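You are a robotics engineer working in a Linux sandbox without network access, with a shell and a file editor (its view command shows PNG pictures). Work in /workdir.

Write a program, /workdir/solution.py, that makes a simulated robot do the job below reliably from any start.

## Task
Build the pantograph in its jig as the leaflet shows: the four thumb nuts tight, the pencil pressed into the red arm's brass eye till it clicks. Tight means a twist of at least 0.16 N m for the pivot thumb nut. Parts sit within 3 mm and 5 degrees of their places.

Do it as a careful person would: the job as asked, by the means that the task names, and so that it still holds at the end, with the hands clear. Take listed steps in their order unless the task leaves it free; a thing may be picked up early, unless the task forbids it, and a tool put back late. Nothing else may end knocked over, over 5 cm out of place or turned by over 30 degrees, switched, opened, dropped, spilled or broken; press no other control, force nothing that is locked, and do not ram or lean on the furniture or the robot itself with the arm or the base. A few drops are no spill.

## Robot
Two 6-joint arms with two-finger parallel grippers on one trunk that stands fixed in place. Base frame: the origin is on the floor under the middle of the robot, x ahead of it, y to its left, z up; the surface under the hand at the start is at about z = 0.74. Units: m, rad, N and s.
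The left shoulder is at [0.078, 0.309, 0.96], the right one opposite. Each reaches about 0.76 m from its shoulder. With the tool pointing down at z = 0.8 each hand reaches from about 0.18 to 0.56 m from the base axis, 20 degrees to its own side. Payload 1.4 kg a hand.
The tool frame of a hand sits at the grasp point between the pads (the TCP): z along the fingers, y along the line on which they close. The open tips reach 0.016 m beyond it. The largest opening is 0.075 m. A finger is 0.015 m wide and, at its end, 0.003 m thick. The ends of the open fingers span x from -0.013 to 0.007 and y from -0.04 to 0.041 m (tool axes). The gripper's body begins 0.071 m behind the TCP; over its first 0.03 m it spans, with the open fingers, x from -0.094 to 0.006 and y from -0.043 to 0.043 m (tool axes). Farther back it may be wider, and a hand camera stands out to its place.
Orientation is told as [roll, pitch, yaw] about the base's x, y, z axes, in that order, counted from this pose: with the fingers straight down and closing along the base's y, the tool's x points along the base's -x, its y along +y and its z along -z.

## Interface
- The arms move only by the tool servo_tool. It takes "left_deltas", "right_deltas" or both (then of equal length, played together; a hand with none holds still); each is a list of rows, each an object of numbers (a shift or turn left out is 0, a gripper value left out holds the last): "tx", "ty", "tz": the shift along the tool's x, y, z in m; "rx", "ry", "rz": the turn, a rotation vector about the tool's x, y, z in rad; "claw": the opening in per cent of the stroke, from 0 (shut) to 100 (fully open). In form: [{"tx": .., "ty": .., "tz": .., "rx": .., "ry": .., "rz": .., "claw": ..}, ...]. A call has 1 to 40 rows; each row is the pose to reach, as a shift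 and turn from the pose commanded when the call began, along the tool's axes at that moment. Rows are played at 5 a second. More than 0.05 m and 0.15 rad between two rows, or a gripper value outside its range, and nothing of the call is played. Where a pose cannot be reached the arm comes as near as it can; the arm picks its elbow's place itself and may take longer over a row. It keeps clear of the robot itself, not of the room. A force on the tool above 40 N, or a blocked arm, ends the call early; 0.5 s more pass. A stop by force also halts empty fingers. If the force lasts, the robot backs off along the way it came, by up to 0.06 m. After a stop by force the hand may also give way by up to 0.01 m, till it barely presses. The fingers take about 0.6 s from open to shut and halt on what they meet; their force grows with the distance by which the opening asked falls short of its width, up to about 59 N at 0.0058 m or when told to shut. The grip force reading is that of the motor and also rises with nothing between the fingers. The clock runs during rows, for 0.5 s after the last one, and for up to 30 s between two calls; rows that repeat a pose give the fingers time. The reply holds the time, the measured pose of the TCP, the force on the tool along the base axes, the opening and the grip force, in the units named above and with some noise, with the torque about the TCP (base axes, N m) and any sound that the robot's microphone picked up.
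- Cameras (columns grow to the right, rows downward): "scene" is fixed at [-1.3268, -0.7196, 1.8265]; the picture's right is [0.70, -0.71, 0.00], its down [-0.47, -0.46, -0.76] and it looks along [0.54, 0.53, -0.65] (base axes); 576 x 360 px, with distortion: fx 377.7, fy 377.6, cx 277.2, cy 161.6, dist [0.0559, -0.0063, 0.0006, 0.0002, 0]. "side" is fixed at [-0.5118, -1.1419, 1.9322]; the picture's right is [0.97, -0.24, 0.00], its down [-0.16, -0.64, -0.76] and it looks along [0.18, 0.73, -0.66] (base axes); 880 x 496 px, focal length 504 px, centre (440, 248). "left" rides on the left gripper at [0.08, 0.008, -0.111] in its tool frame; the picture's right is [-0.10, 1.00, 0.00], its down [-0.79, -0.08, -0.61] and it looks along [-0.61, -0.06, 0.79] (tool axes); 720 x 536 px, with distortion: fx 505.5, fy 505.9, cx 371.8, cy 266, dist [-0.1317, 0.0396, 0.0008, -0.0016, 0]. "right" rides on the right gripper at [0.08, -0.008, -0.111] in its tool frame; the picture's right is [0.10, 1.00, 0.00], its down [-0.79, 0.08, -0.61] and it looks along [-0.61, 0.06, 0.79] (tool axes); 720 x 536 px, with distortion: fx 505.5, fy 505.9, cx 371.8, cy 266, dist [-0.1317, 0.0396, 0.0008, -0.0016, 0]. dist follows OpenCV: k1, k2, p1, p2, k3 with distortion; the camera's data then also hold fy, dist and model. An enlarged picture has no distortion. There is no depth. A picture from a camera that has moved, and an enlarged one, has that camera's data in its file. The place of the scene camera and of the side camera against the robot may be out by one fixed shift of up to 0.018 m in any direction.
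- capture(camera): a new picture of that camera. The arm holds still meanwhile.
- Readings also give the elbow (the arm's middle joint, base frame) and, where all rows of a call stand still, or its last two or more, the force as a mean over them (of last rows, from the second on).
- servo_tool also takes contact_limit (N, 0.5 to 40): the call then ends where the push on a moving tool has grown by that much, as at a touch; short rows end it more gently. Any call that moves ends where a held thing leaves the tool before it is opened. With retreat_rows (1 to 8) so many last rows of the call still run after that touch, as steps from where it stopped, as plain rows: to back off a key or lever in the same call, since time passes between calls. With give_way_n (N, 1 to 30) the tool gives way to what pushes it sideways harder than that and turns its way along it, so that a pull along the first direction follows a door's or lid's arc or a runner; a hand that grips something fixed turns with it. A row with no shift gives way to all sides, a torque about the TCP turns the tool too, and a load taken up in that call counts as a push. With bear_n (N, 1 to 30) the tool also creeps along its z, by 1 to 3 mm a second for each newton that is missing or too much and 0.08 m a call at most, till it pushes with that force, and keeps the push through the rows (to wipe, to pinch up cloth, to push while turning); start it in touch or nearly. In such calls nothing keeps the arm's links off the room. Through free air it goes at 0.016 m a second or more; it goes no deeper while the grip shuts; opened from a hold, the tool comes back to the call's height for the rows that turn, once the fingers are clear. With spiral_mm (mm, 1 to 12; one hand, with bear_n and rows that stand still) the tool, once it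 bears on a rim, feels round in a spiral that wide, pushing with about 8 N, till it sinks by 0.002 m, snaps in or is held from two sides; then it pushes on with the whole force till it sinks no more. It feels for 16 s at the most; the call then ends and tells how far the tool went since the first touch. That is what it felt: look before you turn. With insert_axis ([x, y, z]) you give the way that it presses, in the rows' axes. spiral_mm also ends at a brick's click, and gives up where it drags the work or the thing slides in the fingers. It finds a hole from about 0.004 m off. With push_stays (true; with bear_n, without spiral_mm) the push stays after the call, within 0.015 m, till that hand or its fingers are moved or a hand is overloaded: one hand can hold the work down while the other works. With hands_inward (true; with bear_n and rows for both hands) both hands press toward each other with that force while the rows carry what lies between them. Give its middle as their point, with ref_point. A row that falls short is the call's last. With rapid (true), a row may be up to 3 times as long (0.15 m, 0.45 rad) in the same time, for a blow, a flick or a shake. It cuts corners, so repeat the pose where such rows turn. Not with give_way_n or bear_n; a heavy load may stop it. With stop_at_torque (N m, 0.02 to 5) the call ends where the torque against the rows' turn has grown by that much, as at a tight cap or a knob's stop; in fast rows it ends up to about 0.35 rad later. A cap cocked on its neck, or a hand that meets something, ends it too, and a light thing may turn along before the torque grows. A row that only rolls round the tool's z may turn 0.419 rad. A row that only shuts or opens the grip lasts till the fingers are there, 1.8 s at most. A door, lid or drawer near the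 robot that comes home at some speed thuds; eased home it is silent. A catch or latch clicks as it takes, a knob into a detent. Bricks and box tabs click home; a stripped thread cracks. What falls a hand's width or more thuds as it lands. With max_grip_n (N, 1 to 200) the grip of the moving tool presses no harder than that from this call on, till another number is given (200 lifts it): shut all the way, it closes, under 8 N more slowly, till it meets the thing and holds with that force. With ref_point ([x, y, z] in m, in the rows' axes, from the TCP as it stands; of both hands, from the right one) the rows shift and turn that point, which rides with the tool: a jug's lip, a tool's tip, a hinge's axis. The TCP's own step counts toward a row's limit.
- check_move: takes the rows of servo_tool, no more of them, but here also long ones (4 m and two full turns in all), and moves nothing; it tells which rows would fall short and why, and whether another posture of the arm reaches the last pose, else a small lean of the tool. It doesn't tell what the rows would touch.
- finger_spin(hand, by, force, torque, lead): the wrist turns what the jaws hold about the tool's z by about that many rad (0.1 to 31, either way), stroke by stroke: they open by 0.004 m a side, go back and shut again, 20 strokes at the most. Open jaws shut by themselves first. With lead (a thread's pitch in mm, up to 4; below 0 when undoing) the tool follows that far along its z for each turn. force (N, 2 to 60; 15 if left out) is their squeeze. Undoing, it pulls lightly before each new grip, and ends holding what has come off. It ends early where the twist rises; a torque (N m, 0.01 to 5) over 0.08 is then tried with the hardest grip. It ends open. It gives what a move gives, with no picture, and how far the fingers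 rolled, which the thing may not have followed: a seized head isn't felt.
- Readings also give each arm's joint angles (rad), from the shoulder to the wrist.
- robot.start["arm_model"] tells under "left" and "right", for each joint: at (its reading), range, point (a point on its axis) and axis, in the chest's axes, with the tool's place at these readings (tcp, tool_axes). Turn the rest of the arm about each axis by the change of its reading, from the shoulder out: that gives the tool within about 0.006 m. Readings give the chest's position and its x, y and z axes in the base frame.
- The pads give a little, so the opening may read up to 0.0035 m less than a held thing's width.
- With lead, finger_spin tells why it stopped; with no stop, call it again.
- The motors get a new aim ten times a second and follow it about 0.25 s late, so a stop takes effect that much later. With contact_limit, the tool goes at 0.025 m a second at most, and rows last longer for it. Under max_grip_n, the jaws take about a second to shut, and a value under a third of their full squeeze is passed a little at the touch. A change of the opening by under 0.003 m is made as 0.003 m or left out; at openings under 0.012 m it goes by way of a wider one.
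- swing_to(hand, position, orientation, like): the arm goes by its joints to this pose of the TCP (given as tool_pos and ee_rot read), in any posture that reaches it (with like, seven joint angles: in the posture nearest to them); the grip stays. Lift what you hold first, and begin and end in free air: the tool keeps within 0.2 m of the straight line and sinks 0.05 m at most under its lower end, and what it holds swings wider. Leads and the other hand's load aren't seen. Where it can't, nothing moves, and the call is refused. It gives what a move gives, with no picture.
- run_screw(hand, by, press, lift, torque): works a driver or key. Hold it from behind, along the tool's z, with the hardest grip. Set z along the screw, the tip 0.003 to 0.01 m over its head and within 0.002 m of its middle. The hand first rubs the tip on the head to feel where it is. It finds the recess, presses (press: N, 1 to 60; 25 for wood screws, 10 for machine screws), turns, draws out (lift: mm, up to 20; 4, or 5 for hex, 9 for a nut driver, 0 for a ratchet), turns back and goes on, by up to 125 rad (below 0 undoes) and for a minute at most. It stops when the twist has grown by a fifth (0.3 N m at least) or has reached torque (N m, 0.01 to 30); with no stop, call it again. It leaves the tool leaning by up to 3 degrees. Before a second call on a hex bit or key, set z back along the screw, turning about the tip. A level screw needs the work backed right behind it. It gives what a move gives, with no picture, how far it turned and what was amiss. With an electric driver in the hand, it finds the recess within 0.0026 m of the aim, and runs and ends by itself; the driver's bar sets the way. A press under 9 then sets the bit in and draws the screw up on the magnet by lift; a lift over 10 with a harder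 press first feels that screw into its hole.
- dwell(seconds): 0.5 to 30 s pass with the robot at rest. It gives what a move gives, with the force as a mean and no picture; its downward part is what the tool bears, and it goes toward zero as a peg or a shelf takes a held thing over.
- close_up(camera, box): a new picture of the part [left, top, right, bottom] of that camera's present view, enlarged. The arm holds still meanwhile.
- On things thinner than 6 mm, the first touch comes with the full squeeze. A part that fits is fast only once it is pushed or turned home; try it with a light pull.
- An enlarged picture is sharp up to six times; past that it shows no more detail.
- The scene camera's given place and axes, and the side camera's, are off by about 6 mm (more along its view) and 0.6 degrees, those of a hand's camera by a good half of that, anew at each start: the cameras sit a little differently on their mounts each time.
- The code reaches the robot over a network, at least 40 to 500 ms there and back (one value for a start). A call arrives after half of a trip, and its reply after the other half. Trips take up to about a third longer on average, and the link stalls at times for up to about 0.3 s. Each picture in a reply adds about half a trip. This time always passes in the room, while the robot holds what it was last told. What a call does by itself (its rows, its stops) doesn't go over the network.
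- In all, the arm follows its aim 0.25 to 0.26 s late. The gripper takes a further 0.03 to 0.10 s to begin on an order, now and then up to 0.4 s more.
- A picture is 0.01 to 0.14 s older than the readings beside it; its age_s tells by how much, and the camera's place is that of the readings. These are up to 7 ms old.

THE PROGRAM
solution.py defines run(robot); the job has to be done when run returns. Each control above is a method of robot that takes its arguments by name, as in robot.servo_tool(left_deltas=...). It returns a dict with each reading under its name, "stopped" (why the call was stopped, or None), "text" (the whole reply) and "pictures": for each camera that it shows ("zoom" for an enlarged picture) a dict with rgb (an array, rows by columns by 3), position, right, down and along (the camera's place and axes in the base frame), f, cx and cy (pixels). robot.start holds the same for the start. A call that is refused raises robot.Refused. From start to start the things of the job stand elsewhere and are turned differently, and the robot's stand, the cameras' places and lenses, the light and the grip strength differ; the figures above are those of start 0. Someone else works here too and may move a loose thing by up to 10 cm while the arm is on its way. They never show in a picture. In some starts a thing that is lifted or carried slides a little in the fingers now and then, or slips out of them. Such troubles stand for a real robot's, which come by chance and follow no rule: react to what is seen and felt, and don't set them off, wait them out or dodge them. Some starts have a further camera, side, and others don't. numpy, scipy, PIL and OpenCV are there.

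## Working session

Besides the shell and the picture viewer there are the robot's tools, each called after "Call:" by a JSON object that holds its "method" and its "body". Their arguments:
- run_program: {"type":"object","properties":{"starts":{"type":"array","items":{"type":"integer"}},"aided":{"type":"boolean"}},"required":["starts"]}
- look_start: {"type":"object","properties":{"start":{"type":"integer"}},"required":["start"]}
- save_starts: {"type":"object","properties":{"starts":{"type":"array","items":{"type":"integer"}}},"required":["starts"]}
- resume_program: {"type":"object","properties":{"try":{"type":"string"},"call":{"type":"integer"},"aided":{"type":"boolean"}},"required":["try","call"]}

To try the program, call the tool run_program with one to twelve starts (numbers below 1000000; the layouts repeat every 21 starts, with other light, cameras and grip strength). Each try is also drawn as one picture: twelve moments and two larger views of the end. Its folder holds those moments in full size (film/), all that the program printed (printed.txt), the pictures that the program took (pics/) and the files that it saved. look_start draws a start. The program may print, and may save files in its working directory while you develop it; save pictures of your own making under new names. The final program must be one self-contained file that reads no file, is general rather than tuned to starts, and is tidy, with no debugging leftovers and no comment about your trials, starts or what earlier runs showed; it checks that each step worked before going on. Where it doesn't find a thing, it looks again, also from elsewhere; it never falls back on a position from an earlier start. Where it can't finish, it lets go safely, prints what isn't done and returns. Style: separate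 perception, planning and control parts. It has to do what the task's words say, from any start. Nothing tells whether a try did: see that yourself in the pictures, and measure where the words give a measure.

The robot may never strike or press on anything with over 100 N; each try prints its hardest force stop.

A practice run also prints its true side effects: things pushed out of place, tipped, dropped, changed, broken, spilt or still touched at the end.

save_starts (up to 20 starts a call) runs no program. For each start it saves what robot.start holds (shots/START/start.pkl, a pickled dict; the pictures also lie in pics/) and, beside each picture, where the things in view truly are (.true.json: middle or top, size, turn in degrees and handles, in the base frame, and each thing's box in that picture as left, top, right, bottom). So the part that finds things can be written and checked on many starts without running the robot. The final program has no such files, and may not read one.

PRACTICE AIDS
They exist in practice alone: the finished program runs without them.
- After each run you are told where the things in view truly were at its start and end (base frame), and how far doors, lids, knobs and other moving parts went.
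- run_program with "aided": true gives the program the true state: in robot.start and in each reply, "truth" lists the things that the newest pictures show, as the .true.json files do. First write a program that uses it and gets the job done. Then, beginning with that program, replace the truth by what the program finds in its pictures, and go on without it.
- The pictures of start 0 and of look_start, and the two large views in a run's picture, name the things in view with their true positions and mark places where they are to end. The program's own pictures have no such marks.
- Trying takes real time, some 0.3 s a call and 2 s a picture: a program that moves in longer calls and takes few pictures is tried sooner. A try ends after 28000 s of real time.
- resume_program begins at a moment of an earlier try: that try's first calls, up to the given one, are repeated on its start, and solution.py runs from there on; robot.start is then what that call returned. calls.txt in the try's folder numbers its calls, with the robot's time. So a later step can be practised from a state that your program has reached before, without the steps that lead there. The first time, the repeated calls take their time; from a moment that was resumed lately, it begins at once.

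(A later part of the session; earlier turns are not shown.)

```bash
cd /workdir; cat src/60_terrain.py src/62_grasps.py src/64_planner.py
```

```text
# ----------------------------------------------------------------------------
# Planning: the room that the hand has over the table
# ----------------------------------------------------------------------------

MARGINS = (0.001, 0.003, 0.006, 0.012, 0.02)


FINGER_SKINS = [skin(solid, spacing) for solid, spacing in zip(FINGER_SOLIDS[1], (0.004, 0.009))]
BODY_SKIN = np.vstack([skin(PALM, 0.013), skin(WRIST, 0.025), skin(CAMERA_BODY, 0.009)])


def hand_points(opening):
    """Points on the fingertips, and on the rest of the hand."""
    tips, roots = (np.vstack([(points + Y * opening / 2) * (1, side, 1) for side in (-1, 1)]) for points in FINGER_SKINS)
    return tips, np.vstack([roots, BODY_SKIN])


class Terrain:
    """The height of all that stands on the table, also widened by each of the margins."""
    CELL = 0.002
    ORIGIN = np.array([-0.35, -0.75])
    SIZE = (500, 850)

    def __init__(self, scene, without=None):
        self.to_jig = inv(scene.jig)
        self.height = np.full(self.SIZE, TABLE, np.float32)
        self.height[:, int((WORK_AREA[1, 1] - self.ORIGIN[1]) / self.CELL):] = TABLE + CLUTTER_HEIGHT
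        paper = cv2.resize(scene.paper().astype(np.uint8), self.SIZE[::-1], interpolation=cv2.INTER_NEAREST)
        self.height = np.maximum(self.height, TABLE + np.minimum(cv2.distanceTransform(paper, cv2.DIST_L2, 3) * 0.006, 0.3))
        for solid in scene.fixtures() + [s for thing in scene.things if thing is not without for s in thing.solids]:
            outline = cv2.convexHull((self.cells(solid.corners)[:, ::-1] * 8).round().astype(np.int32))
            mask = cv2.fillConvexPoly(np.zeros(self.SIZE, np.uint8), outline, 1, shift=3) > 0
            self.height[mask] = np.maximum(self.height[mask], solid.corners[:, 2].max())
        self.widened = np.stack([cv2.dilate(self.height, cv2.getStructuringElement(
            cv2.MORPH_ELLIPSE, (2 * int(margin / self.CELL) + 1,) * 2)).ravel() for margin in MARGINS], 1)

    def cells(self, points):
        return (points @ self.to_jig[:2, :3].T + self.to_jig[:2, 3] - self.ORIGIN) / self.CELL

    def over(self, points):
        """How high points are over the terrain, for each margin."""
        cells = np.clip(self.cells(points) + 0.5, 0, np.subtract(self.SIZE, 1)).astype(int)
        return points[..., 2:] - self.widened[cells[..., 0] * self.SIZE[1] + cells[..., 1]]

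    def rested(self, shape, T):
        """T, raised out of what it lies on."""
        points = apply(T, shape.skin)
        sunk = -self.over(points[points[:, 2] < points[:, 2].min() + 0.002])[:, 0]
        return shifted(T, Z * sunk[sunk < 0.006].max(initial=0))

    def crowding(self, tools, opening):
        """The cost of the hand's nearness to things at many poses; infinite where it would touch."""
        tips, body = hand_points(opening)
        costs = []
        for batch in np.array_split(tools, len(tools) // 200 + 1):
            tip_room, body_room = (self.over(np.einsum("nab,pb->npa", batch[:, :3, :3], points) + batch[:, None, :3, 3]).min(1)
                                   for points in (tips, body))
            costs.append((tip_room[:, :4] < (0.0005, 0.001, 0.0015, 0.002)) @ (1e6, 1.5, 0.6, 0.2)
                         + (body_room[:, 1:] < (0.002, 0.005, 0.008, 0.012)) @ (1e6, 2.0, 0.6, 0.2))
        costs = np.concatenate(costs)
        return np.where(costs < 1e5, costs, np.inf)

# ----------------------------------------------------------------------------
# Planning: how each part may be held
# ----------------------------------------------------------------------------

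Grasp = namedtuple("Grasp", "tool point width round cost rough", defaults=[False])
TIP_OUTLINE = np.array([(7.3, 12.8), (-7, 15), (-31, -16), (7.5, -16)]) / 1000
WHEEL_DEPTH = 0.005
LEANS = np.radians([-42, -32, -20, -10, 0, 10, 20, 28, 35, 41, 46, 50, 54, 58, 62, 65, 68, 71])


def pad_point(lean, depth):
    """The middle of a leaning pad, at a given height over its lowest corner."""
    height = TIP_OUTLINE @ (np.sin(lean), np.cos(lean))
    height = height.max() - height - depth
    ends = [a + (b - a) * p / (p - q) for a, b, p, q in zip(TIP_OUTLINE, np.roll(TIP_OUTLINE, 1, 0), height, np.roll(height, 1))
            if p * q < 0]
    tip = TIP_OUTLINE[:2].mean(0)
    x, z = np.mean([tip + (end - tip) * min(1, 0.02 / norm(end - tip)) for end in ends], 0)
    return np.array([x, 0, z])


def grasps_at(point, width, depth, is_round, yaws=(0,), cost=0.0, lying=0):
    """Grasps at a point of a part, for all leans. lying is 1 or -1 for the two ways along a part on its side."""
    point = np.array(point, float)
    found = []
    for yaw, lean in itertools.product(yaws, LEANS):
        R = tool_turn(yaw, lean + lying * np.pi / 2)
        found.append(Grasp(pose(point - R @ pad_point(lean, depth), R), point, width, is_round, cost))
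    return found


def askew_grasps():
    """Pinches of a lying post from any side. They may turn it, so they only serve to bring it elsewhere."""
    point, found = Z * 0.024, []
    for turn, lean in itertools.product(np.radians([30, 60, 90, 120, 150, 210, 240, 270, 300, 330]), LEANS[6:12]):
        R = rx(turn) @ tool_turn(0, lean + np.pi / 2)
        width = round(0.058 * abs(np.sin(turn)) + 0.018 * abs(np.cos(turn)), 3)
        found.append(Grasp(pose(point - R @ pad_point(lean, 0.006), R), point, width, False, 3, True))
    return found


@functools.cache
def grasps_of(kind):
    quarter = np.arange(6) * np.pi / 12
    if kind in POSTS:
        return (grasps_at(Z * 0.045, 0.006, 0.009, True, quarter, 0.3) + grasps_at(Z * 0.026, 0.018, 0.005, False)
                + grasps_at(Z * 0.049, 0.006, 0.0045, True, quarter, 2.5) + askew_grasps()
                + sum((grasps_at(Z * 0.046, 0.006, 0.006, True, cost=0.5, lying=way)
                       + grasps_at(Z * 0.019, 0.018, 0.005, False, lying=way) for way in (-1, 1)), []))
    if kind == "anchor block":
        return (grasps_at(Z * 0.04, 0.006, 0.007, True, quarter, 0.5) + grasps_at(Z * 0.026, 0.032, 0.005, False)
                + grasps_at(Z * 0.041, 0.006, 0.004, True, quarter, 2.5)
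                + sum((grasps_at(Z * 0.039, 0.006, 0.006, True, cost=0.5, lying=way) for way in (-1, 1)), []))
    if kind == "thumb nut":
        return grasps_at(Z * WHEEL, NUT_WIDTH, WHEEL_DEPTH, True)
    if kind in BARS:
        # The camera should look steeply down on one hole, a little behind the fingers.
        offsets = {-0.028: 0, -0.04: 0.4, 0.02: 4} if kind == "link arm" else {0.03: 0, 0.042: 0.2, -0.098: 2.5, -0.035: 4}
        return sum((grasps_at((way * x, 0, z), 0.018, depth, False, (np.arccos(way),), cost + shallow)
                    for way in (1, -1) for x, cost in offsets.items()
                    for z, depth, shallow in ((0.003, 0.006, 0), (0.004, 0.003, 1.5))), [])
    return (grasps_at(Z * 0.067, 0.008, 0.008, True)
            + sum((grasps_at(Z * 0.066, 0.008, 0.004, True, cost=0.5, lying=way)
                   + grasps_at(Z * 0.047, 0.016, 0.005, True, lying=way) for way in (-1, 1)), []))


@functools.cache
def symmetries_of(kind):
    """The turns about its own axis that leave a part as it is."""
    count = 1 if kind in BARS else 4 if kind in POSTS + ("anchor block",) else 24
    return np.array([pose(R=rz(2 * np.pi * k / count)) for k in range(count)])


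def nearest_alike(kind, T, other):
    """Of the poses in which a part looks as at T, the nearest to another."""
    alike = T @ symmetries_of(kind)
    return alike[np.einsum("nab,ab->n", alike[:, :3, :3], other[:3, :3]).argmax()]

# ----------------------------------------------------------------------------
# Planning: which hand takes a part, how, and by which way
# ----------------------------------------------------------------------------

Move = namedtuple("Move", "cost arm grasp goal final")
Strokes = namedtuple("Strokes", "cost arm lean first last")
Drag = namedtuple("Drag", "cost arm turn way")
HOVER = 0.045
CRUISE = TABLE + 0.095
FINGER_ROOM = 0.012


def posture_cost(arm, tools):
    """How awkward tool poses are for an arm: more where it has had trouble, and infinite out of its reach."""
    q = arm.calibration.motors(tools)
    room = joint_room(q)
    lean = np.arccos(np.clip(-tools[:, 2, 2], -1, 1))
    cost = 0.8 * lean ** 2 + 0.15 * q[:, 5] ** 2 + 2 * np.clip(1 - room / 0.12, 0, 1) + np.clip(1.2 - q[:, 2], 0, 1) ** 2 * 2
    cost[room <= 0] = np.inf
    for T in arm.troubles:
        alike = np.einsum("nab,ab->n", tools[:, :3, :3], T[:3, :3]) > 1 + 2 * np.cos(0.3)
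        cost += 2 * (alike & (np.linalg.norm(tools[:, :3, 3] - T[:3, 3], axis=1) < 0.06))
    rearmost = (tools[:, 0, :3] @ HAND_OUTLINE.T).min(1) + tools[:, 0, 3] - arm.chain.shoulder[0]
    for k in np.flatnonzero((room > 0) & (rearmost < 0.18)):
        gap = arm.chain.body_room(q[k])
        cost[k] += np.interp(gap, (0.012, 0.035), (3, 0)) if gap > 0.012 else np.inf
    return cost


def hand_costs(arm, terrain, tools, opening):
    costs = posture_cost(arm, tools)
    reached = np.isfinite(costs)
    if reached.any():
        costs[reached] += terrain.crowding(tools[reached], opening)
    return costs


def holding_costs(arm, terrain, kind, poses):
    """The cost of each grasp on a part at each pose, at its best symmetry, and that symmetry."""
    grasps, symmetries = grasps_of(kind), symmetries_of(kind)
    tools = np.array(poses)[:, None, None] @ symmetries @ np.array([grasp.tool for grasp in grasps])[:, None]
    costs = np.full(tools.shape[:3], np.inf)
    fit = (abs(tools[..., 2, 1]) < 0.2) & (tools[..., 2, 2] < -0.3)
    raised = tools[fit].copy()
    raised[:, 2, 3] += HOVER
    costs[fit] = posture_cost(arm, tools[fit]) + 0.3 * posture_cost(arm, raised)
    widths = np.array([grasp.width for grasp in grasps])[:, None]
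    for width in np.unique(widths):
        chosen = np.isfinite(costs) & (widths == width)
        if chosen.any():
            costs[chosen] += terrain.crowding(tools[chosen], width + FINGER_ROOM)
    return costs.min(2), costs.argmin(2)


def relay_poses(scene, terrain, kind, attitude=None):
    """Places on the jig, or on the arms that lie in it, where a part can be put down to be taken anew."""
    shape, poses = SHAPES[kind], []
    if kind in BARS:
        turns, spots = [rz(np.pi + a) for a in np.radians([-40, -20, 0, 12, 24, 36])], (0.07, 0.107, 0.14)
        spots = itertools.product(spots, np.arange(-0.12, 0.121, 0.015))
    else:
        if attitude is None and kind in POSTS + ("pencil",):
            attitude = ry(np.pi / 2)
        turns = [np.eye(3)] if attitude is None else [rz(a) @ attitude for a in np.arange(12) * np.pi / 6]
        spots = itertools.product((0.025, 0.107, 0.19), (-0.15, -0.075, 0, 0.075, 0.15))
    for (x, y), R in itertools.product(spots, turns):
        T = scene.jig @ pose(np.array([x, y, 0]) - R @ shape.middle * (1, 1, 0), R)
        points = apply(T, shape.skin)
        points[:, 2] -= points[:, 2].min()
        rise = -terrain.over(points * (1, 1, 0))
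        floor = rise[:, 3].max()
        bearing = points[rise[:, 0] > floor - 0.0015]
        if kind in BARS:
            along = (bearing - apply(T, shape.middle)) @ T[:3, 0]
            steady = len(along) and min(along.max(), -along.min()) > 0.035 and floor < TABLE + SHOULDER + ARM_THICKNESS + 0.002
        else:
            sockets = np.linalg.norm(points[:, None, :2] - apply(scene.jig, list(SEAT.values()))[:, :2], axis=2)
            steady = len(bearing) == len(points) and sockets.min() > 0.025 and floor < scene.jig[2, 3] + 0.002
        if steady:
            poses.append(shifted(T, Z * (floor - apply(T, shape.corners)[:, 2].min())))
    return poses


def plan_move(scene, arms, thing, goal):
    """The first move of the cheapest way to bring a thing to its goal, with up to two relays, or None."""
    terrain, kind = Terrain(scene, thing), thing.kind.removesuffix(" in stand")
    grasps, symmetries = grasps_of(kind), symmetries_of(kind)
    base = np.array([2 + grasp.cost for grasp in grasps])
    for relays in (False, True):
        poses = [terrain.rested(thing.shape, thing.pose), goal] + (relay_poses(scene, terrain, kind) if relays else [])
        costs, turns = map(np.array, zip(*(holding_costs(arm, terrain, kind, poses) for arm in arms)))
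        left = np.where(np.arange(len(poses)) == 1, 0, np.inf)
        for _ in range(2):
            onward = (costs + left[:, None]).min(1)
            left = np.minimum(left, (costs + onward[:, None] + base + 1).min((0, 2)))
            left[0] = np.inf
        total = costs[:, :1] + costs + left[:, None] + base
        a, p, g = np.unravel_index(total.argmin(), total.shape)
        if total[a, p, g] < (np.inf if relays else 8):
            first, second = symmetries[turns[a, 0, g]], symmetries[turns[a, p, g]]
            grasp = grasps[g]._replace(tool=first @ grasps[g].tool, point=apply(first, grasps[g].point))
            return Move(total[a, p, g], arms[a], grasp, poses[p] @ second @ inv(first), p == 1)
        if np.isinf(costs[:, 0]).all():
            break
    return None


def plan_set_down(scene, arm):
    """Where the held thing is best put down just as it is held, or None."""
    terrain = Terrain(scene, arm.held)
    poses = relay_poses(scene, terrain, arm.held.kind, arm.load[:3, :3])
    costs = hand_costs(arm, terrain, np.array(poses) @ inv(arm.hold), arm.grasp.width + FINGER_ROOM) if poses else [np.inf]
    return poses[np.argmin(costs)] if np.isfinite(min(costs)) else None


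def pressing_tool(thing, turn):
    """The tool's pose with the lowest corner of its shut fingers just beyond the middle of a thing's top, and that corner."""
    corners = np.vstack([solid.corners for solid in fingers(0)])
    corners = corners[corners[:, 2] > 0]
    tip = corners[corners @ turn[2] < (corners @ turn[2]).min() + 0.003].mean(0)
    top = max(thing.solids, key=lambda solid: solid.corners[:, 2].max())
    point = np.r_[top.middle[:2], top.corners[:, 2].max()] + 0.003 * level(heading(turn[:, 2]))
    return pose(point - turn @ tip, turn), tip


def plan_drag(scene, arms, thing):
    """How a fingertip can pull a thing to where it is easier to grasp, or None."""
    terrain, options = Terrain(scene, thing), []
    start = terrain.rested(thing.shape, thing.pose)
    points = apply(start, thing.shape.skin)
    for arm in arms:
        outward = (thing.middle - arm.chain.shoulder) * (1, 1, 0)
        turns = [tool_turn(heading(outward) + yaw, lean) @ rz(spin) for yaw in (0, -0.25, 0.25)
                 for lean in np.radians([20, 35, 45, 52, 57, 62, 67]) for spin in (0, -0.8, 0.8, -np.pi / 2, np.pi / 2)]
        tools = np.array([pressing_tool(thing, turn)[0] for turn in turns])
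        ways = [-level(heading(outward) + angle) * length for angle in np.linspace(-1.5, 1.5, 11) for length in (0.025, 0.05)]
        ways = [way for way in ways if all((terrain.over(points + way * k)[:, 0] < -0.004).mean() < 0.03 for k in (0.5, 1))]
        if not ways:
            continue
        gains = holding_costs(arm, terrain, thing.kind, [shifted(start, way) for way in ways])[0].min(1)
        for way, gain in zip(ways, np.minimum(gains, 6)):
            costs = np.mean([hand_costs(arm, terrain, tools + pose(way * k - Z * 0.004) - np.eye(4), 0) for k in (0, 0.5, 1)], 0)
            costs += gain + 60 * norm(outward + way) + 0.5 * (terrain.over(points + way).min(0) < -0.004).sum()
            options.append(Drag(costs.min(), arm, turns[costs.argmin()], way))
    return min((option for option in options if np.isfinite(option.cost)), key=lambda option: option.cost, default=None)


def wheel_tool(middle, lean, yaw):
    """The tool's pose with the pads beside a nut's wheel."""
    R = tool_turn(yaw, lean)
    return pose(middle - R @ pad_point(lean, WHEEL_DEPTH), R)


def plan_strokes(scene, arms, nut, middle):
    """The arm, the lean and the yaws between which a nut on its stud is best turned, or None."""
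    terrain, yaws, options = Terrain(scene, nut), np.arange(2.6, -2.6, -0.05), []
    for arm, lean in itertools.product(arms, LEANS[LEANS > -0.2]):
        tools = np.array([wheel_tool(middle, lean, yaw) for yaw in yaws])
        costs = hand_costs(arm, terrain, tools, NUT_WIDTH + FINGER_ROOM)
        for count in (4, 6, 8, 10, 13, 16, 20, 25, 30, 36):
            windows = np.lib.stride_tricks.sliding_window_view(costs, count + 1)
            totals = 0.5 * (windows.max(1) + windows.mean(1)) + 60 / count
            best = totals.argmin()
            options.append(Strokes(totals[best], arm, lean, yaws[best], yaws[best + count]))
    best = min(options, key=lambda option: option.cost)
    return best if np.isfinite(best.cost) else None


def transit(arm, terrain, goal, opening):
    """A route to the goal's joint angles on which the hand and its load pass over everything."""
    points = np.vstack(hand_points(opening) + ((apply(arm.hold, arm.held.shape.skin),) if arm.held else ()))
    speed = arm.chain.jacobian((arm.q + goal) / 2) @ (goal - arm.q)
    count = int(max(norm(speed[:3]) / 0.03, norm(speed[3:]) / 0.1, abs(goal - arm.q).max() / 0.12)) + 1
    route = np.linspace(arm.q, goal, count + 1)
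    tools = np.array([arm.calibration.tool(q, 0) for q in route])
    room = np.array([terrain.over(apply(T, points))[:, -1].min() for T in tools])
    if count > 1:
        lowest = np.array([apply(T, points)[:, 2].min() for T in tools])
        under_way = np.linalg.norm(tools[:, None, :2, 3] - tools[[0, -1], :2, 3], axis=2).min(1) > 0.05
        lift = np.clip(np.maximum(0.025 - room, (CRUISE - lowest) * under_way), 0, 0.3)
        lift = np.max(lift[:, None] - 0.015 * abs(np.arange(count + 1) - np.arange(count + 1)[:, None]), 0)
        route = [q if rise <= 0 else np.clip(arm.calibration.motors(shifted(T, Z * rise)), *JOINT_RANGE.T)
                 for q, T, rise in zip(route, tools, lift)]
    return list(route) + [goal]


def view_pose(arm, terrain, point, distance, yaws=None):
    """Joint angles from which the hand's camera looks well down on a point, or None."""
    azimuth = heading(point - arm.chain.shoulder)
    sight = arm.calibration.mount[:3, 3] + distance * unit(arm.calibration.mount[:3, :3] @ (0, -0.2, 1))
    yaws = azimuth + np.linspace(-1.2, 1.2, 9) if yaws is None else yaws
    turns = [tool_turn(yaw, lean) for yaw in yaws for lean in np.linspace(-0.3, 1, 14)]
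    tools = np.array([pose(point - R @ sight, R) for R in turns])
    costs = posture_cost(arm, tools) + 1.5 * (tools[:, 2, :3] @ unit(sight - arm.calibration.mount[:3, 3]) + 1)
    costs += terrain.crowding(tools, STROKE) if terrain else np.where(tools[:, 2, 3] > TABLE + 0.16, 0, np.inf)
    return arm.calibration.motors(tools[costs.argmin()]) if np.isfinite(costs.min()) else None
```

```bash
cd /workdir; cat src/70_arm.py src/80_worker.py
```

```text
# ----------------------------------------------------------------------------
# Control: one arm. Its joints are springs with friction, so each is aimed past its goal.
# ----------------------------------------------------------------------------

STIFFNESS = np.array([80, 75, 80, 10, 10, 10.0])
LAG = np.array([6.5, 8, 9, 12, 12.5, 12]) / 1000
LAG_BY_LOAD = np.array([0, 1.7, 1.2, 4, 4, 0]) / 1000
SAG_BY_LOAD = np.array([0, -0.3, -0.5, 2, 0, 0]) / 1000
SCATTER = np.array([1.8, 3.5, 5, 3, 2.2, 2.2]) / 1000
SHOULDER_JOINT = np.eye(6)[1]
HOME = np.array([-0.6, 0.0, 1.55, 1.35, np.pi / 2, 0])
SUBSETS = np.array(list(itertools.product((False, True), repeat=6)))


class Trouble(Exception):
    """A step did not go as planned."""


def fewest_joints(J, miss):
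    """A step of the joints against a miss. Each joint that moves adds its scatter, so few are used."""
    options = []
    for subset in SUBSETS[1:]:
        step, used = np.zeros(6), J[:, subset]
        step[subset] = np.linalg.solve(used.T @ used + np.eye(subset.sum()) / 0.05 ** 2, used.T @ miss)
        options.append((norm(miss - J @ step) ** 2 + norm(used * SCATTER[subset]) ** 2 + 0.01 * subset.sum(), step))
    return min(options, key=lambda option: option[0])[1]


class Arm:
    def __init__(self, robot, name):
        start = robot.start
        self.robot, self.name = robot, name
        first, second = start["arm_model"][name]["point"][:2]
        self.chain = Chain(-1 if name == "left" else 1, np.add(start["chest position"], [*first[:2], second[2]]))
        self.q, self.slack, self.clicked = np.delete(start[name + "_joint angles"], 2), np.zeros(6), False
        self.read(start)
        self.aim = self.q.copy()
        mount = inv(self.chain.tool(self.q)) @ reported_pose(start["pictures"][name])
        self.calibration = Calibration(self.chain, mount)
        self.held = self.hold = self.grasp = self.taken_at = self.last_picture = None
        self.home, self.parked, self.in_step, self.troubles = HOME, False, True, []

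    @property
    def pose(self):
        return self.calibration.tool(self.q, self.slack)

    @property
    def load(self):
        """The pose of the held thing."""
        return self.pose @ self.hold

    @property
    def empty(self):
        return self.opening < 0.002

    def spans(self, width):
        """Whether the shut fingers have something of this width between them."""
        return abs(self.opening + 0.001 - width) < 0.003

    def read(self, reply, route=()):
        """Takes in a reply's readings. route is the way that the joints were meant to come."""
        q = np.delete(reply[self.name + "_joint angles"], 2)
        T = self.chain.tool(q)
        R = Rotation.from_euler("xyz", reply[self.name + "_ee_rot"]).as_matrix() @ DOWN
        miss = np.r_[reply[self.name + "_tool_pos"] - T[:3, 3], rotvec(R @ T[:3, :3].T)]
        weight = np.r_[5, 5, 5, 1, 1, 1]
        J = self.chain.jacobian(q) * weight[:, None]
        self.arrive(q + np.linalg.solve(J.T @ J + np.eye(6), J.T @ (miss * weight)), route)
        self.opening, self.squeeze = reply[self.name + "_opening"], reply[self.name + "_finger_force"]
        self.twist = reply[self.name + "_ft_torque"][2]
        self.clicked |= "click" in reply.get("text", "").lower()

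    def arrive(self, q, route=()):
        slack = np.clip(self.slack - (q - self.q) / PLAY, -1, 1)
        for point in route:
            slack = np.where(abs(q - point) > 0.012, np.sign(point - q), slack)
        self.q, self.slack = q, slack

    def picture(self, box=None):
        if box is None:
            data = self.robot.capture(camera=self.name)["pictures"][self.name]
        else:
            data = self.robot.close_up(camera=self.name, box=[int(side) for side in box])["pictures"]["zoom"]
        self.arrive(self.chain.joints(reported_pose(data) @ inv(self.calibration.mount)))
        self.last_picture = data
        return data

    def play(self, aims, opening=None, route=(), **options):
        """Plays joint aims as rows, with further rows where a step is too long."""
        steps, last = [], self.aim
        for aim in np.clip(aims, HARD_RANGE[:, 0], HARD_RANGE[:, 1]):
            speeds = [self.chain.jacobian(q) @ (aim - last) for q in (last, (last + aim) / 2, aim)]
            count = int(max(max(norm(v[:3]) / 0.046, norm(v[3:]) / 0.14) for v in speeds)) + 1
            steps += list(np.linspace(last, aim, count + 1)[1:])
            last = aim
        while steps:
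            batch, steps, origin = steps[:40], steps[40:], inv(self.chain.tool(self.aim))
            rows = [dict(zip(("tx", "ty", "tz", "rx", "ry", "rz"), map(float, to_twist(origin @ self.chain.tool(aim)))))
                    for aim in batch]
            if opening is not None:
                rows = [dict(row, claw=float(np.clip(100 * opening / STROKE, 0, 100))) for row in rows]
            reply = self.robot.servo_tool(**{self.name + "_deltas": rows}, **options)
            self.aim = batch[-1]
            self.read(reply, route)
            self.in_step &= "out of reach" not in reply["text"]
            if reply["stopped"]:
                self.recover()
                raise Trouble(f"the {self.name} arm was stopped: {reply['stopped']}")

    def recover(self):
        """After a stop the commanded pose is unknown: lets go of anything fixed, rises, and sets it anew."""
        if self.held:
            self.held.pose = self.load
        else:
            wider = float(100 * min(self.opening + FINGER_ROOM, STROKE) / STROKE)
            self.robot.servo_tool(**{self.name + "_deltas": [{"claw": wider}]})
        up = self.chain.tool(self.q)[2, :3]
        rows = [dict(zip(("tx", "ty", "tz"), map(float, up * rise))) for rise in np.linspace(0.01, 0.07, 7)]
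        self.read(self.robot.servo_tool(**{self.name + "_deltas": rows}))
        self.aim = self.q
        self.synchronise()

    def synchronise(self):
        """Rows count from the commanded pose, which stops and shortfalls change: this sets it outright."""
        aim = np.clip(self.q + self.lead(self.q, 0), JOINT_RANGE[:, 0], JOINT_RANGE[:, 1])
        T = self.chain.tool(aim)
        orientation = Rotation.from_matrix(T[:3, :3] @ DOWN).as_euler("xyz")
        try:
            self.read(self.robot.swing_to(hand=self.name, position=T[:3, 3].tolist(), orientation=orientation.tolist(),
                                          like=np.insert(aim, 2, 0).tolist()))
        except self.robot.Refused:
            self.in_step = False
        else:
            self.aim, self.in_step = aim, True

    def lead(self, q, direction):
        """How far past its goal each joint has to be aimed; direction runs from -1 to 1."""
        load = self.chain.weight(q)
        return SAG_BY_LOAD * load + direction * (LAG + LAG_BY_LOAD * abs(load))

    def run(self, route, opening=None, rest=1, forces=None, point=(0, 0, 0), fingers_first=False, **options):
        """Takes the joints along a route. forces, one for each step, are to act at a point of the tool."""
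        trail, aims = self.q, []
        for k, q in enumerate(route):
            trail = q - np.clip(q - trail, -0.004, 0.004)
            direction = (q - trail) / 0.004
            aims.append(q + self.lead(q, direction) + self.calibration.x[Calibration.SLACK] * direction)
            if forces is not None:
                aims[-1] = aims[-1] + self.chain.jacobian(q, point)[:3].T @ forces[k] / STIFFNESS
        self.play([self.aim] * fingers_first + aims + aims[-1:] * rest, opening, route[:-1], **options)

    def lowering(self, drop, point):
        """A route on which the shoulder alone lowers a point of the tool."""
        turn = -drop / self.chain.jacobian(self.q, point)[2, 1]
        return [self.q + SHOULDER_JOINT * turn * k for k in ((0.3, 0.65, 1, 1) if drop else (0,))]

    def work(self, stages, point, drop=0.0, rest=1):
        """Lowers the held thing by drop, then takes it through stages.

        A stage is the thing's pose (None to stay), the force at its point by then, and a number of rows.
        """
        point = apply(self.hold, point)
        route = self.lowering(drop, point)
        forces = [0 * Z] * len(route)
        start = self.calibration.tool(route[-1], self.slack) @ self.hold
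        for T, force, count in stages:
            shares = np.linspace(0, 1, count + 1)[1:]
            route += [route[-1] if T is None else self.calibration.motors(between(start, T, k) @ inv(self.hold))
                      for k in shares]
            forces += [forces[-1] + (force - forces[-1]) * k for k in shares]
            start = start if T is None else T
        self.run(route, rest=rest, forces=forces, point=point)

    def line(self, T, step=0.02):
        """The joints' route for a straight move of the tool."""
        start, miss = self.pose, self.miss(T)
        count = int(max(norm(miss[:3]), 0.3 * norm(miss[3:])) / step) + 1
        return [self.calibration.motors(between(start, T, k)) for k in np.linspace(0, 1, count + 1)[1:]]

    def move(self, T, step=0.02, **options):
        self.run(self.line(T, step), **options)

    def miss(self, T, point=(0, 0, 0)):
        """The shift of a point of the tool and the turn that are left to reach T, in the base's axes."""
        now = self.pose
        return np.r_[apply(T, point) - apply(now, point), rotvec(T[:3, :3] @ now[:3, :3].T)]

    def settle(self, T, within, point=(0, 0, 0), landing=False, tries=8):
        """Nudges the joints till the tool is within the given shifts and turns of T.

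        When landing, it is enough that the shoulder alone can bring it there.
        """
        for attempt in range(tries + 1):
            miss, J = self.miss(T, point), self.chain.jacobian(self.q, point)
            if landing:
                arc = J[:, 1] / J[2, 1]
                miss, J = miss - arc * miss[2], J - np.outer(arc, J[2])
            miss, J = miss / within, J / within[:, None]
            if norm(miss) < 1 + 0.1 * attempt or attempt == tries:
                return norm(miss)
            step = fewest_joints(J, miss)
            direction = np.sign(step) * (abs(step) > 0.0005)
            step += self.calibration.x[Calibration.SLACK] * (self.slack + direction) * abs(direction)
            aim = self.q + step + self.lead(self.q, direction)
            self.play([aim + direction * np.clip((self.aim + 0.7 * step - aim) * direction, 0, 0.015)])

    def poise(self, T, point, within, height=0.005):
        """Brings the held thing, or else the tool, over T so that the shoulder alone can lower it there. Tells how far."""
        tool, point = (T @ inv(self.hold), apply(self.hold, point)) if self.held else (T, point)
        q = self.calibration.motors(tool)
        self.move(self.calibration.tool(q + SHOULDER_JOINT * height / self.chain.jacobian(q, point)[2, 1], 0), 0.008)
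        self.settle(tool, within, point, landing=True)
        return -self.miss(tool, point)[2]

    def grip(self, opening, force=200):
        self.play([self.aim], opening, max_grip_n=force)

# ----------------------------------------------------------------------------
# Control: looking around, going about, and taking things
# ----------------------------------------------------------------------------

STOCK = {"pivot post": 3, "tracer post": 1, "anchor block": 1, "anchor arm": 1, "link arm": 2, "pencil arm": 1,
         "thumb nut": 4, "pencil in stand": 1, "post holder": 1}
LOOKOUTS = {"right": ((0.02, -0.34), (0.27, -0.36), (0.29, -0.1), (-0.03, -0.1)),
            "left": ((0.29, 0.03), (0.1, 0.34), (-0.03, 0.05))}
SMALL_KINDS = tuple(kind for kind in STOCK if kind not in BARS)
GRASP_WITHIN = np.array([0.0015, 0.0015, 0.0015, 0.03, 0.03, 0.03])


def kinds_like(kind):
    """The kinds that are looked for together with one."""
    return BARS if kind in BARS else SMALL_KINDS + ("pencil",) * (kind == "pencil")


def zoom_box(picture, points, least=130):
    """A part of a whole picture that shows the points."""
    at = picture.project(points)
    at = at[picture.shows(at, -40)] if picture.shows(at, -40).any() else at
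    size = np.array([picture.width, picture.height])
    half = np.array([1, 0.75]) * np.clip(((at.max(0) - at.min(0)) * (0.5, 0.67)).max() + 30, least / 2, size[1] * 0.66)
    centre = np.clip((at.max(0) + at.min(0)) / 2, half, size - half)
    return np.r_[centre - half, centre + half]


class Worker:
    def __init__(self, robot):
        self.arms = [Arm(robot, "right"), Arm(robot, "left")]
        self.scene = Scene()

    def look(self, arm):
        picture = self.scene.view(arm, arm.picture())
        self.scene.locate_hand(arm, picture)
        return picture

    def look_closely(self, arm, picture, points):
        return self.scene.view(arm, arm.picture(zoom_box(picture, points)))

    def travel(self, arm, goal, opening=None):
        """Takes a hand to the goal's joint angles, with the other one out of the way."""
        for other in self.arms:
            if other is not arm and not other.parked:
                self.park(other)
        self.fly(arm, goal, opening)

    def fly(self, arm, goal, opening=None):
        if arm.parked or not arm.in_step:
            arm.synchronise()
        arm.parked = False
        route = [goal] if self.scene.jig is None or arm.calibration.last_fix is None else transit(
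            arm, Terrain(self.scene, arm.held), goal, max(arm.opening, opening or 0))
        arm.run(route, opening)

    def park(self, arm):
        self.fly(arm, arm.home)
        arm.parked = True

    def go_and_look(self, arm, point, distance=0.33, yaws=None, opening=STROKE):
        terrain = Terrain(self.scene, arm.held) if arm.calibration.last_fix else None
        for farther in (0, 0.06, 0.12, 0.2):
            goal = view_pose(arm, terrain, point, distance + farther, yaws)
            if goal is not None:
                self.travel(arm, goal, None if arm.held else opening)
                return self.look(arm)
        return None

    def calibrate(self, arm):
        """Finds the jig with an arm's camera, and the fingers in front of it."""
        side = -arm.chain.side
        spots = [(0.48, y * side, TABLE) for y in (0.08, 0.25, -0.06)] + [(0.36, 0.1 * side, TABLE), (0.6, 0.1 * side, TABLE)]
        if self.scene.jig is not None:
            spots.insert(0, apply(self.scene.jig, (RISE, 0.05 * side, 0)))
        for spot in spots:
            self.go_and_look(arm, np.array(spot), 0.38)
            if arm.calibration.last_fix:
                break
        else:
            raise Trouble(f"the {arm.name} camera does not find the jig")
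        for turn in (0.5, -0.4, 0):
            pictures = []
            for opening, swing in ((STROKE, turn), (0, -turn)):
                spot = apply(self.scene.jig, (0.05, 0.09 * side, 0))
                self.go_and_look(arm, spot, 0.27, [heading(spot - arm.chain.shoulder) + swing], opening)
                pictures.append((arm.last_picture, arm.opening))
            if locate_fingers(arm, pictures):
                return
        raise Trouble(f"the {arm.name} camera does not find the fingers")

    def survey(self, arms, kinds, enough):
        """Looks over the table, from other sides and with the fingers otherwise, till enough is found."""
        for round_, (turn, opening) in enumerate(((0, STROKE), (0.5, 0), (-0.5, STROKE))):
            for arm, (x, y) in ((arm, spot) for arm in arms for spot in LOOKOUTS[arm.name]):
                if round_ and enough():
                    return
                point = apply(self.scene.jig, (x, y, -JIG_THICKNESS))
                yaws = heading(point - arm.chain.shoulder) + turn + np.linspace(-0.3, 0.3, 3)
                picture = self.go_and_look(arm, point, yaws=yaws, opening=opening)
                if picture is not None:
                    self.scene.search(arm, picture, kinds)

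    def prepare(self):
        for arm in self.arms:
            raised = shifted(arm.pose, Z * (1.04 - arm.pose[2, 3]))
            arm.run([np.clip(arm.calibration.motors(raised), *JOINT_RANGE.T), arm.home])
            arm.parked = True
        for arm in self.arms[::-1]:
            self.calibrate(arm)
        self.survey(self.arms, STOCK, lambda: all(len(self.scene.loose(kind)) >= count for kind, count in STOCK.items()))

    def inspect(self, arm, thing, tool=None):
        """Searches a thing's neighbourhood from close by, from the side on which it is to be taken. Tells what it saw."""
        yaws = None if tool is None else heading(tool[:3, 1]) - np.pi / 2 + np.linspace(-0.3, 0.3, 5)
        distance = 0.3 if thing.kind in BARS else 0.21
        picture = self.go_and_look(arm, thing.middle, distance, yaws) or self.go_and_look(arm, thing.middle, distance)
        score, thing.score = thing.score, 0
        seen = [] if picture is None else self.scene.search(arm, picture, kinds_like(thing.kind))
        if thing not in seen:
            thing.score = score - 0.15
        return seen

    def seek(self, kinds, point, enough):
        """Searches round a point from several sides, till enough is found."""
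        arm = self.nearest_arm(point)
        for turn, distance in ((0, 0.33), (0.6, 0.28), (-0.6, 0.28)):
            if not enough():
                yaws = heading(point - arm.chain.shoulder) + turn + np.linspace(-0.2, 0.2, 3)
                picture = self.go_and_look(arm, point, distance, yaws)
                if picture is not None:
                    self.scene.search(arm, picture, kinds)

    def nearest_arm(self, point):
        return min(self.arms, key=lambda arm: norm(point - arm.chain.shoulder) + 0.05 * arm.parked)

    def examine(self, arm, thing):
        """Measures a loose thing between the open fingers."""
        picture = self.look(arm)
        if thing.kind in BARS:
            fit = self.scene.measure(picture, thing, thing.pose, 0.002, 0.01, 0.005)
        else:
            reach = int(0.006 * picture.scale(thing.middle))
            match = match_outline(picture, self.scene.materials(arm, picture), thing.shape, thing.pose, reach)
            close = self.look_closely(arm, picture, apply(match.pose, thing.shape.corners))
            fit = self.scene.measure(close, thing, match.pose, 0.002, 0.04)
        if fit.support < 0.5:
            self.scene.things.remove(thing)
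            raise Trouble(f"the {thing.kind} is not where it was")
        thing.pose = fit.pose

    def pick(self, thing, move):
        arm, grasp = move.arm, move.grasp
        opening, pad = grasp.width + FINGER_ROOM, apply(inv(grasp.tool), grasp.point)
        self.travel(arm, arm.calibration.motors(shifted(thing.pose @ grasp.tool, Z * HOVER)), opening)
        arm.move(shifted(thing.pose @ grasp.tool, Z * 0.022), 0.012)
        self.examine(arm, thing)
        target = thing.pose @ grasp.tool
        arm.settle(shifted(target, Z * 0.02), GRASP_WITHIN * (1.5, 1.5, 4, 1.5, 1.5, 1.5), pad)
        arm.run(arm.lowering(arm.poise(target, pad, GRASP_WITHIN, 0.006), pad))
        arm.grip(0)
        if arm.empty or not (grasp.rough or arm.spans(grasp.width)):
            raise Trouble(f"the fingers closed to {arm.opening:.4f} m on the {thing.kind}")
        slip = to_twist(inv(arm.pose @ pose(pad)) @ target @ pose(pad)) * (1, 0, 1, 0, 1, 0)
        arm.held, arm.grasp, arm.hold = thing, grasp, pose(pad) @ from_twist(slip) @ pose(-pad) @ inv(grasp.tool)
        arm.taken_at = thing.pose
        if thing.kind == "pencil in stand":
            self.scene.things.append(Thing("pencil stand", thing.pose))
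            thing.kind = "pencil"
            arm.move(shifted(target, Z * 0.06), 0.005)
        else:
            arm.move(shifted(target, Z * HOVER), 0.012)

    def drag(self, thing, plan):
        """Presses a fingertip on a thing and pulls it over the table."""
        arm = plan.arm
        self.travel(arm, arm.calibration.motors(shifted(pressing_tool(thing, plan.turn)[0], Z * HOVER)), 0)
        self.examine(arm, thing)
        tool, tip = pressing_tool(thing, plan.turn)
        arm.settle(shifted(tool, Z * 0.015), 2 * GRASP_WITHIN, tip)
        route = arm.lowering(arm.poise(tool, tip, GRASP_WITHIN, 0.006), tip)
        arm.run(route + route[-1:], forces=[0 * Z] * len(route) + [-3 * Z], point=tip)
        if arm.miss(tool, tip)[2] > 0.009:
            raise Trouble(f"the fingertip missed the {thing.kind}")
        route = [arm.calibration.motors(shifted(tool, plan.way * k)) for k in np.linspace(0.1, 1, 10)]
        arm.run(route, forces=[-4 * Z] * len(route), point=tip)
        arm.move(shifted(arm.pose, Z * HOVER), 0.012)
        thing.pose = shifted(thing.pose, plan.way)

    def check_hold(self, arm):
        """Measures the hand against the jig, and the held thing against the hand."""
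        if arm.empty:
            raise Trouble(f"the {arm.held.kind} slipped out of the fingers")
        picture = self.look(arm)
        if arm.grasp.rough:
            return
        data = arm.last_picture
        if arm.held.kind not in BARS:
            data = arm.picture(zoom_box(picture, apply(arm.held.pose, arm.held.shape.corners)))
        fit = locate_held(arm, data)
        if fit.support > 0.5:
            arm.hold = fit.pose

    def carry(self, arm, goal):
        """Brings the held thing over a goal, and makes sure that it is still held so that it can be put there."""
        self.travel(arm, arm.calibration.motors(shifted(goal, Z * 0.04) @ inv(arm.hold)))
        self.check_hold(arm)

    def let_go(self, arm):
        arm.held.pose, arm.held = arm.load, None
        arm.grip(arm.grasp.width + FINGER_ROOM)
        arm.move(shifted(arm.pose, Z * HOVER), 0.012)

    def lay_down(self, arm, goal):
        arm.work([(shifted(goal, Z * 0.008), 0 * Z, 4), (shifted(goal, -Z * 0.002), 0 * Z, 4)], arm.held.shape.middle)
```

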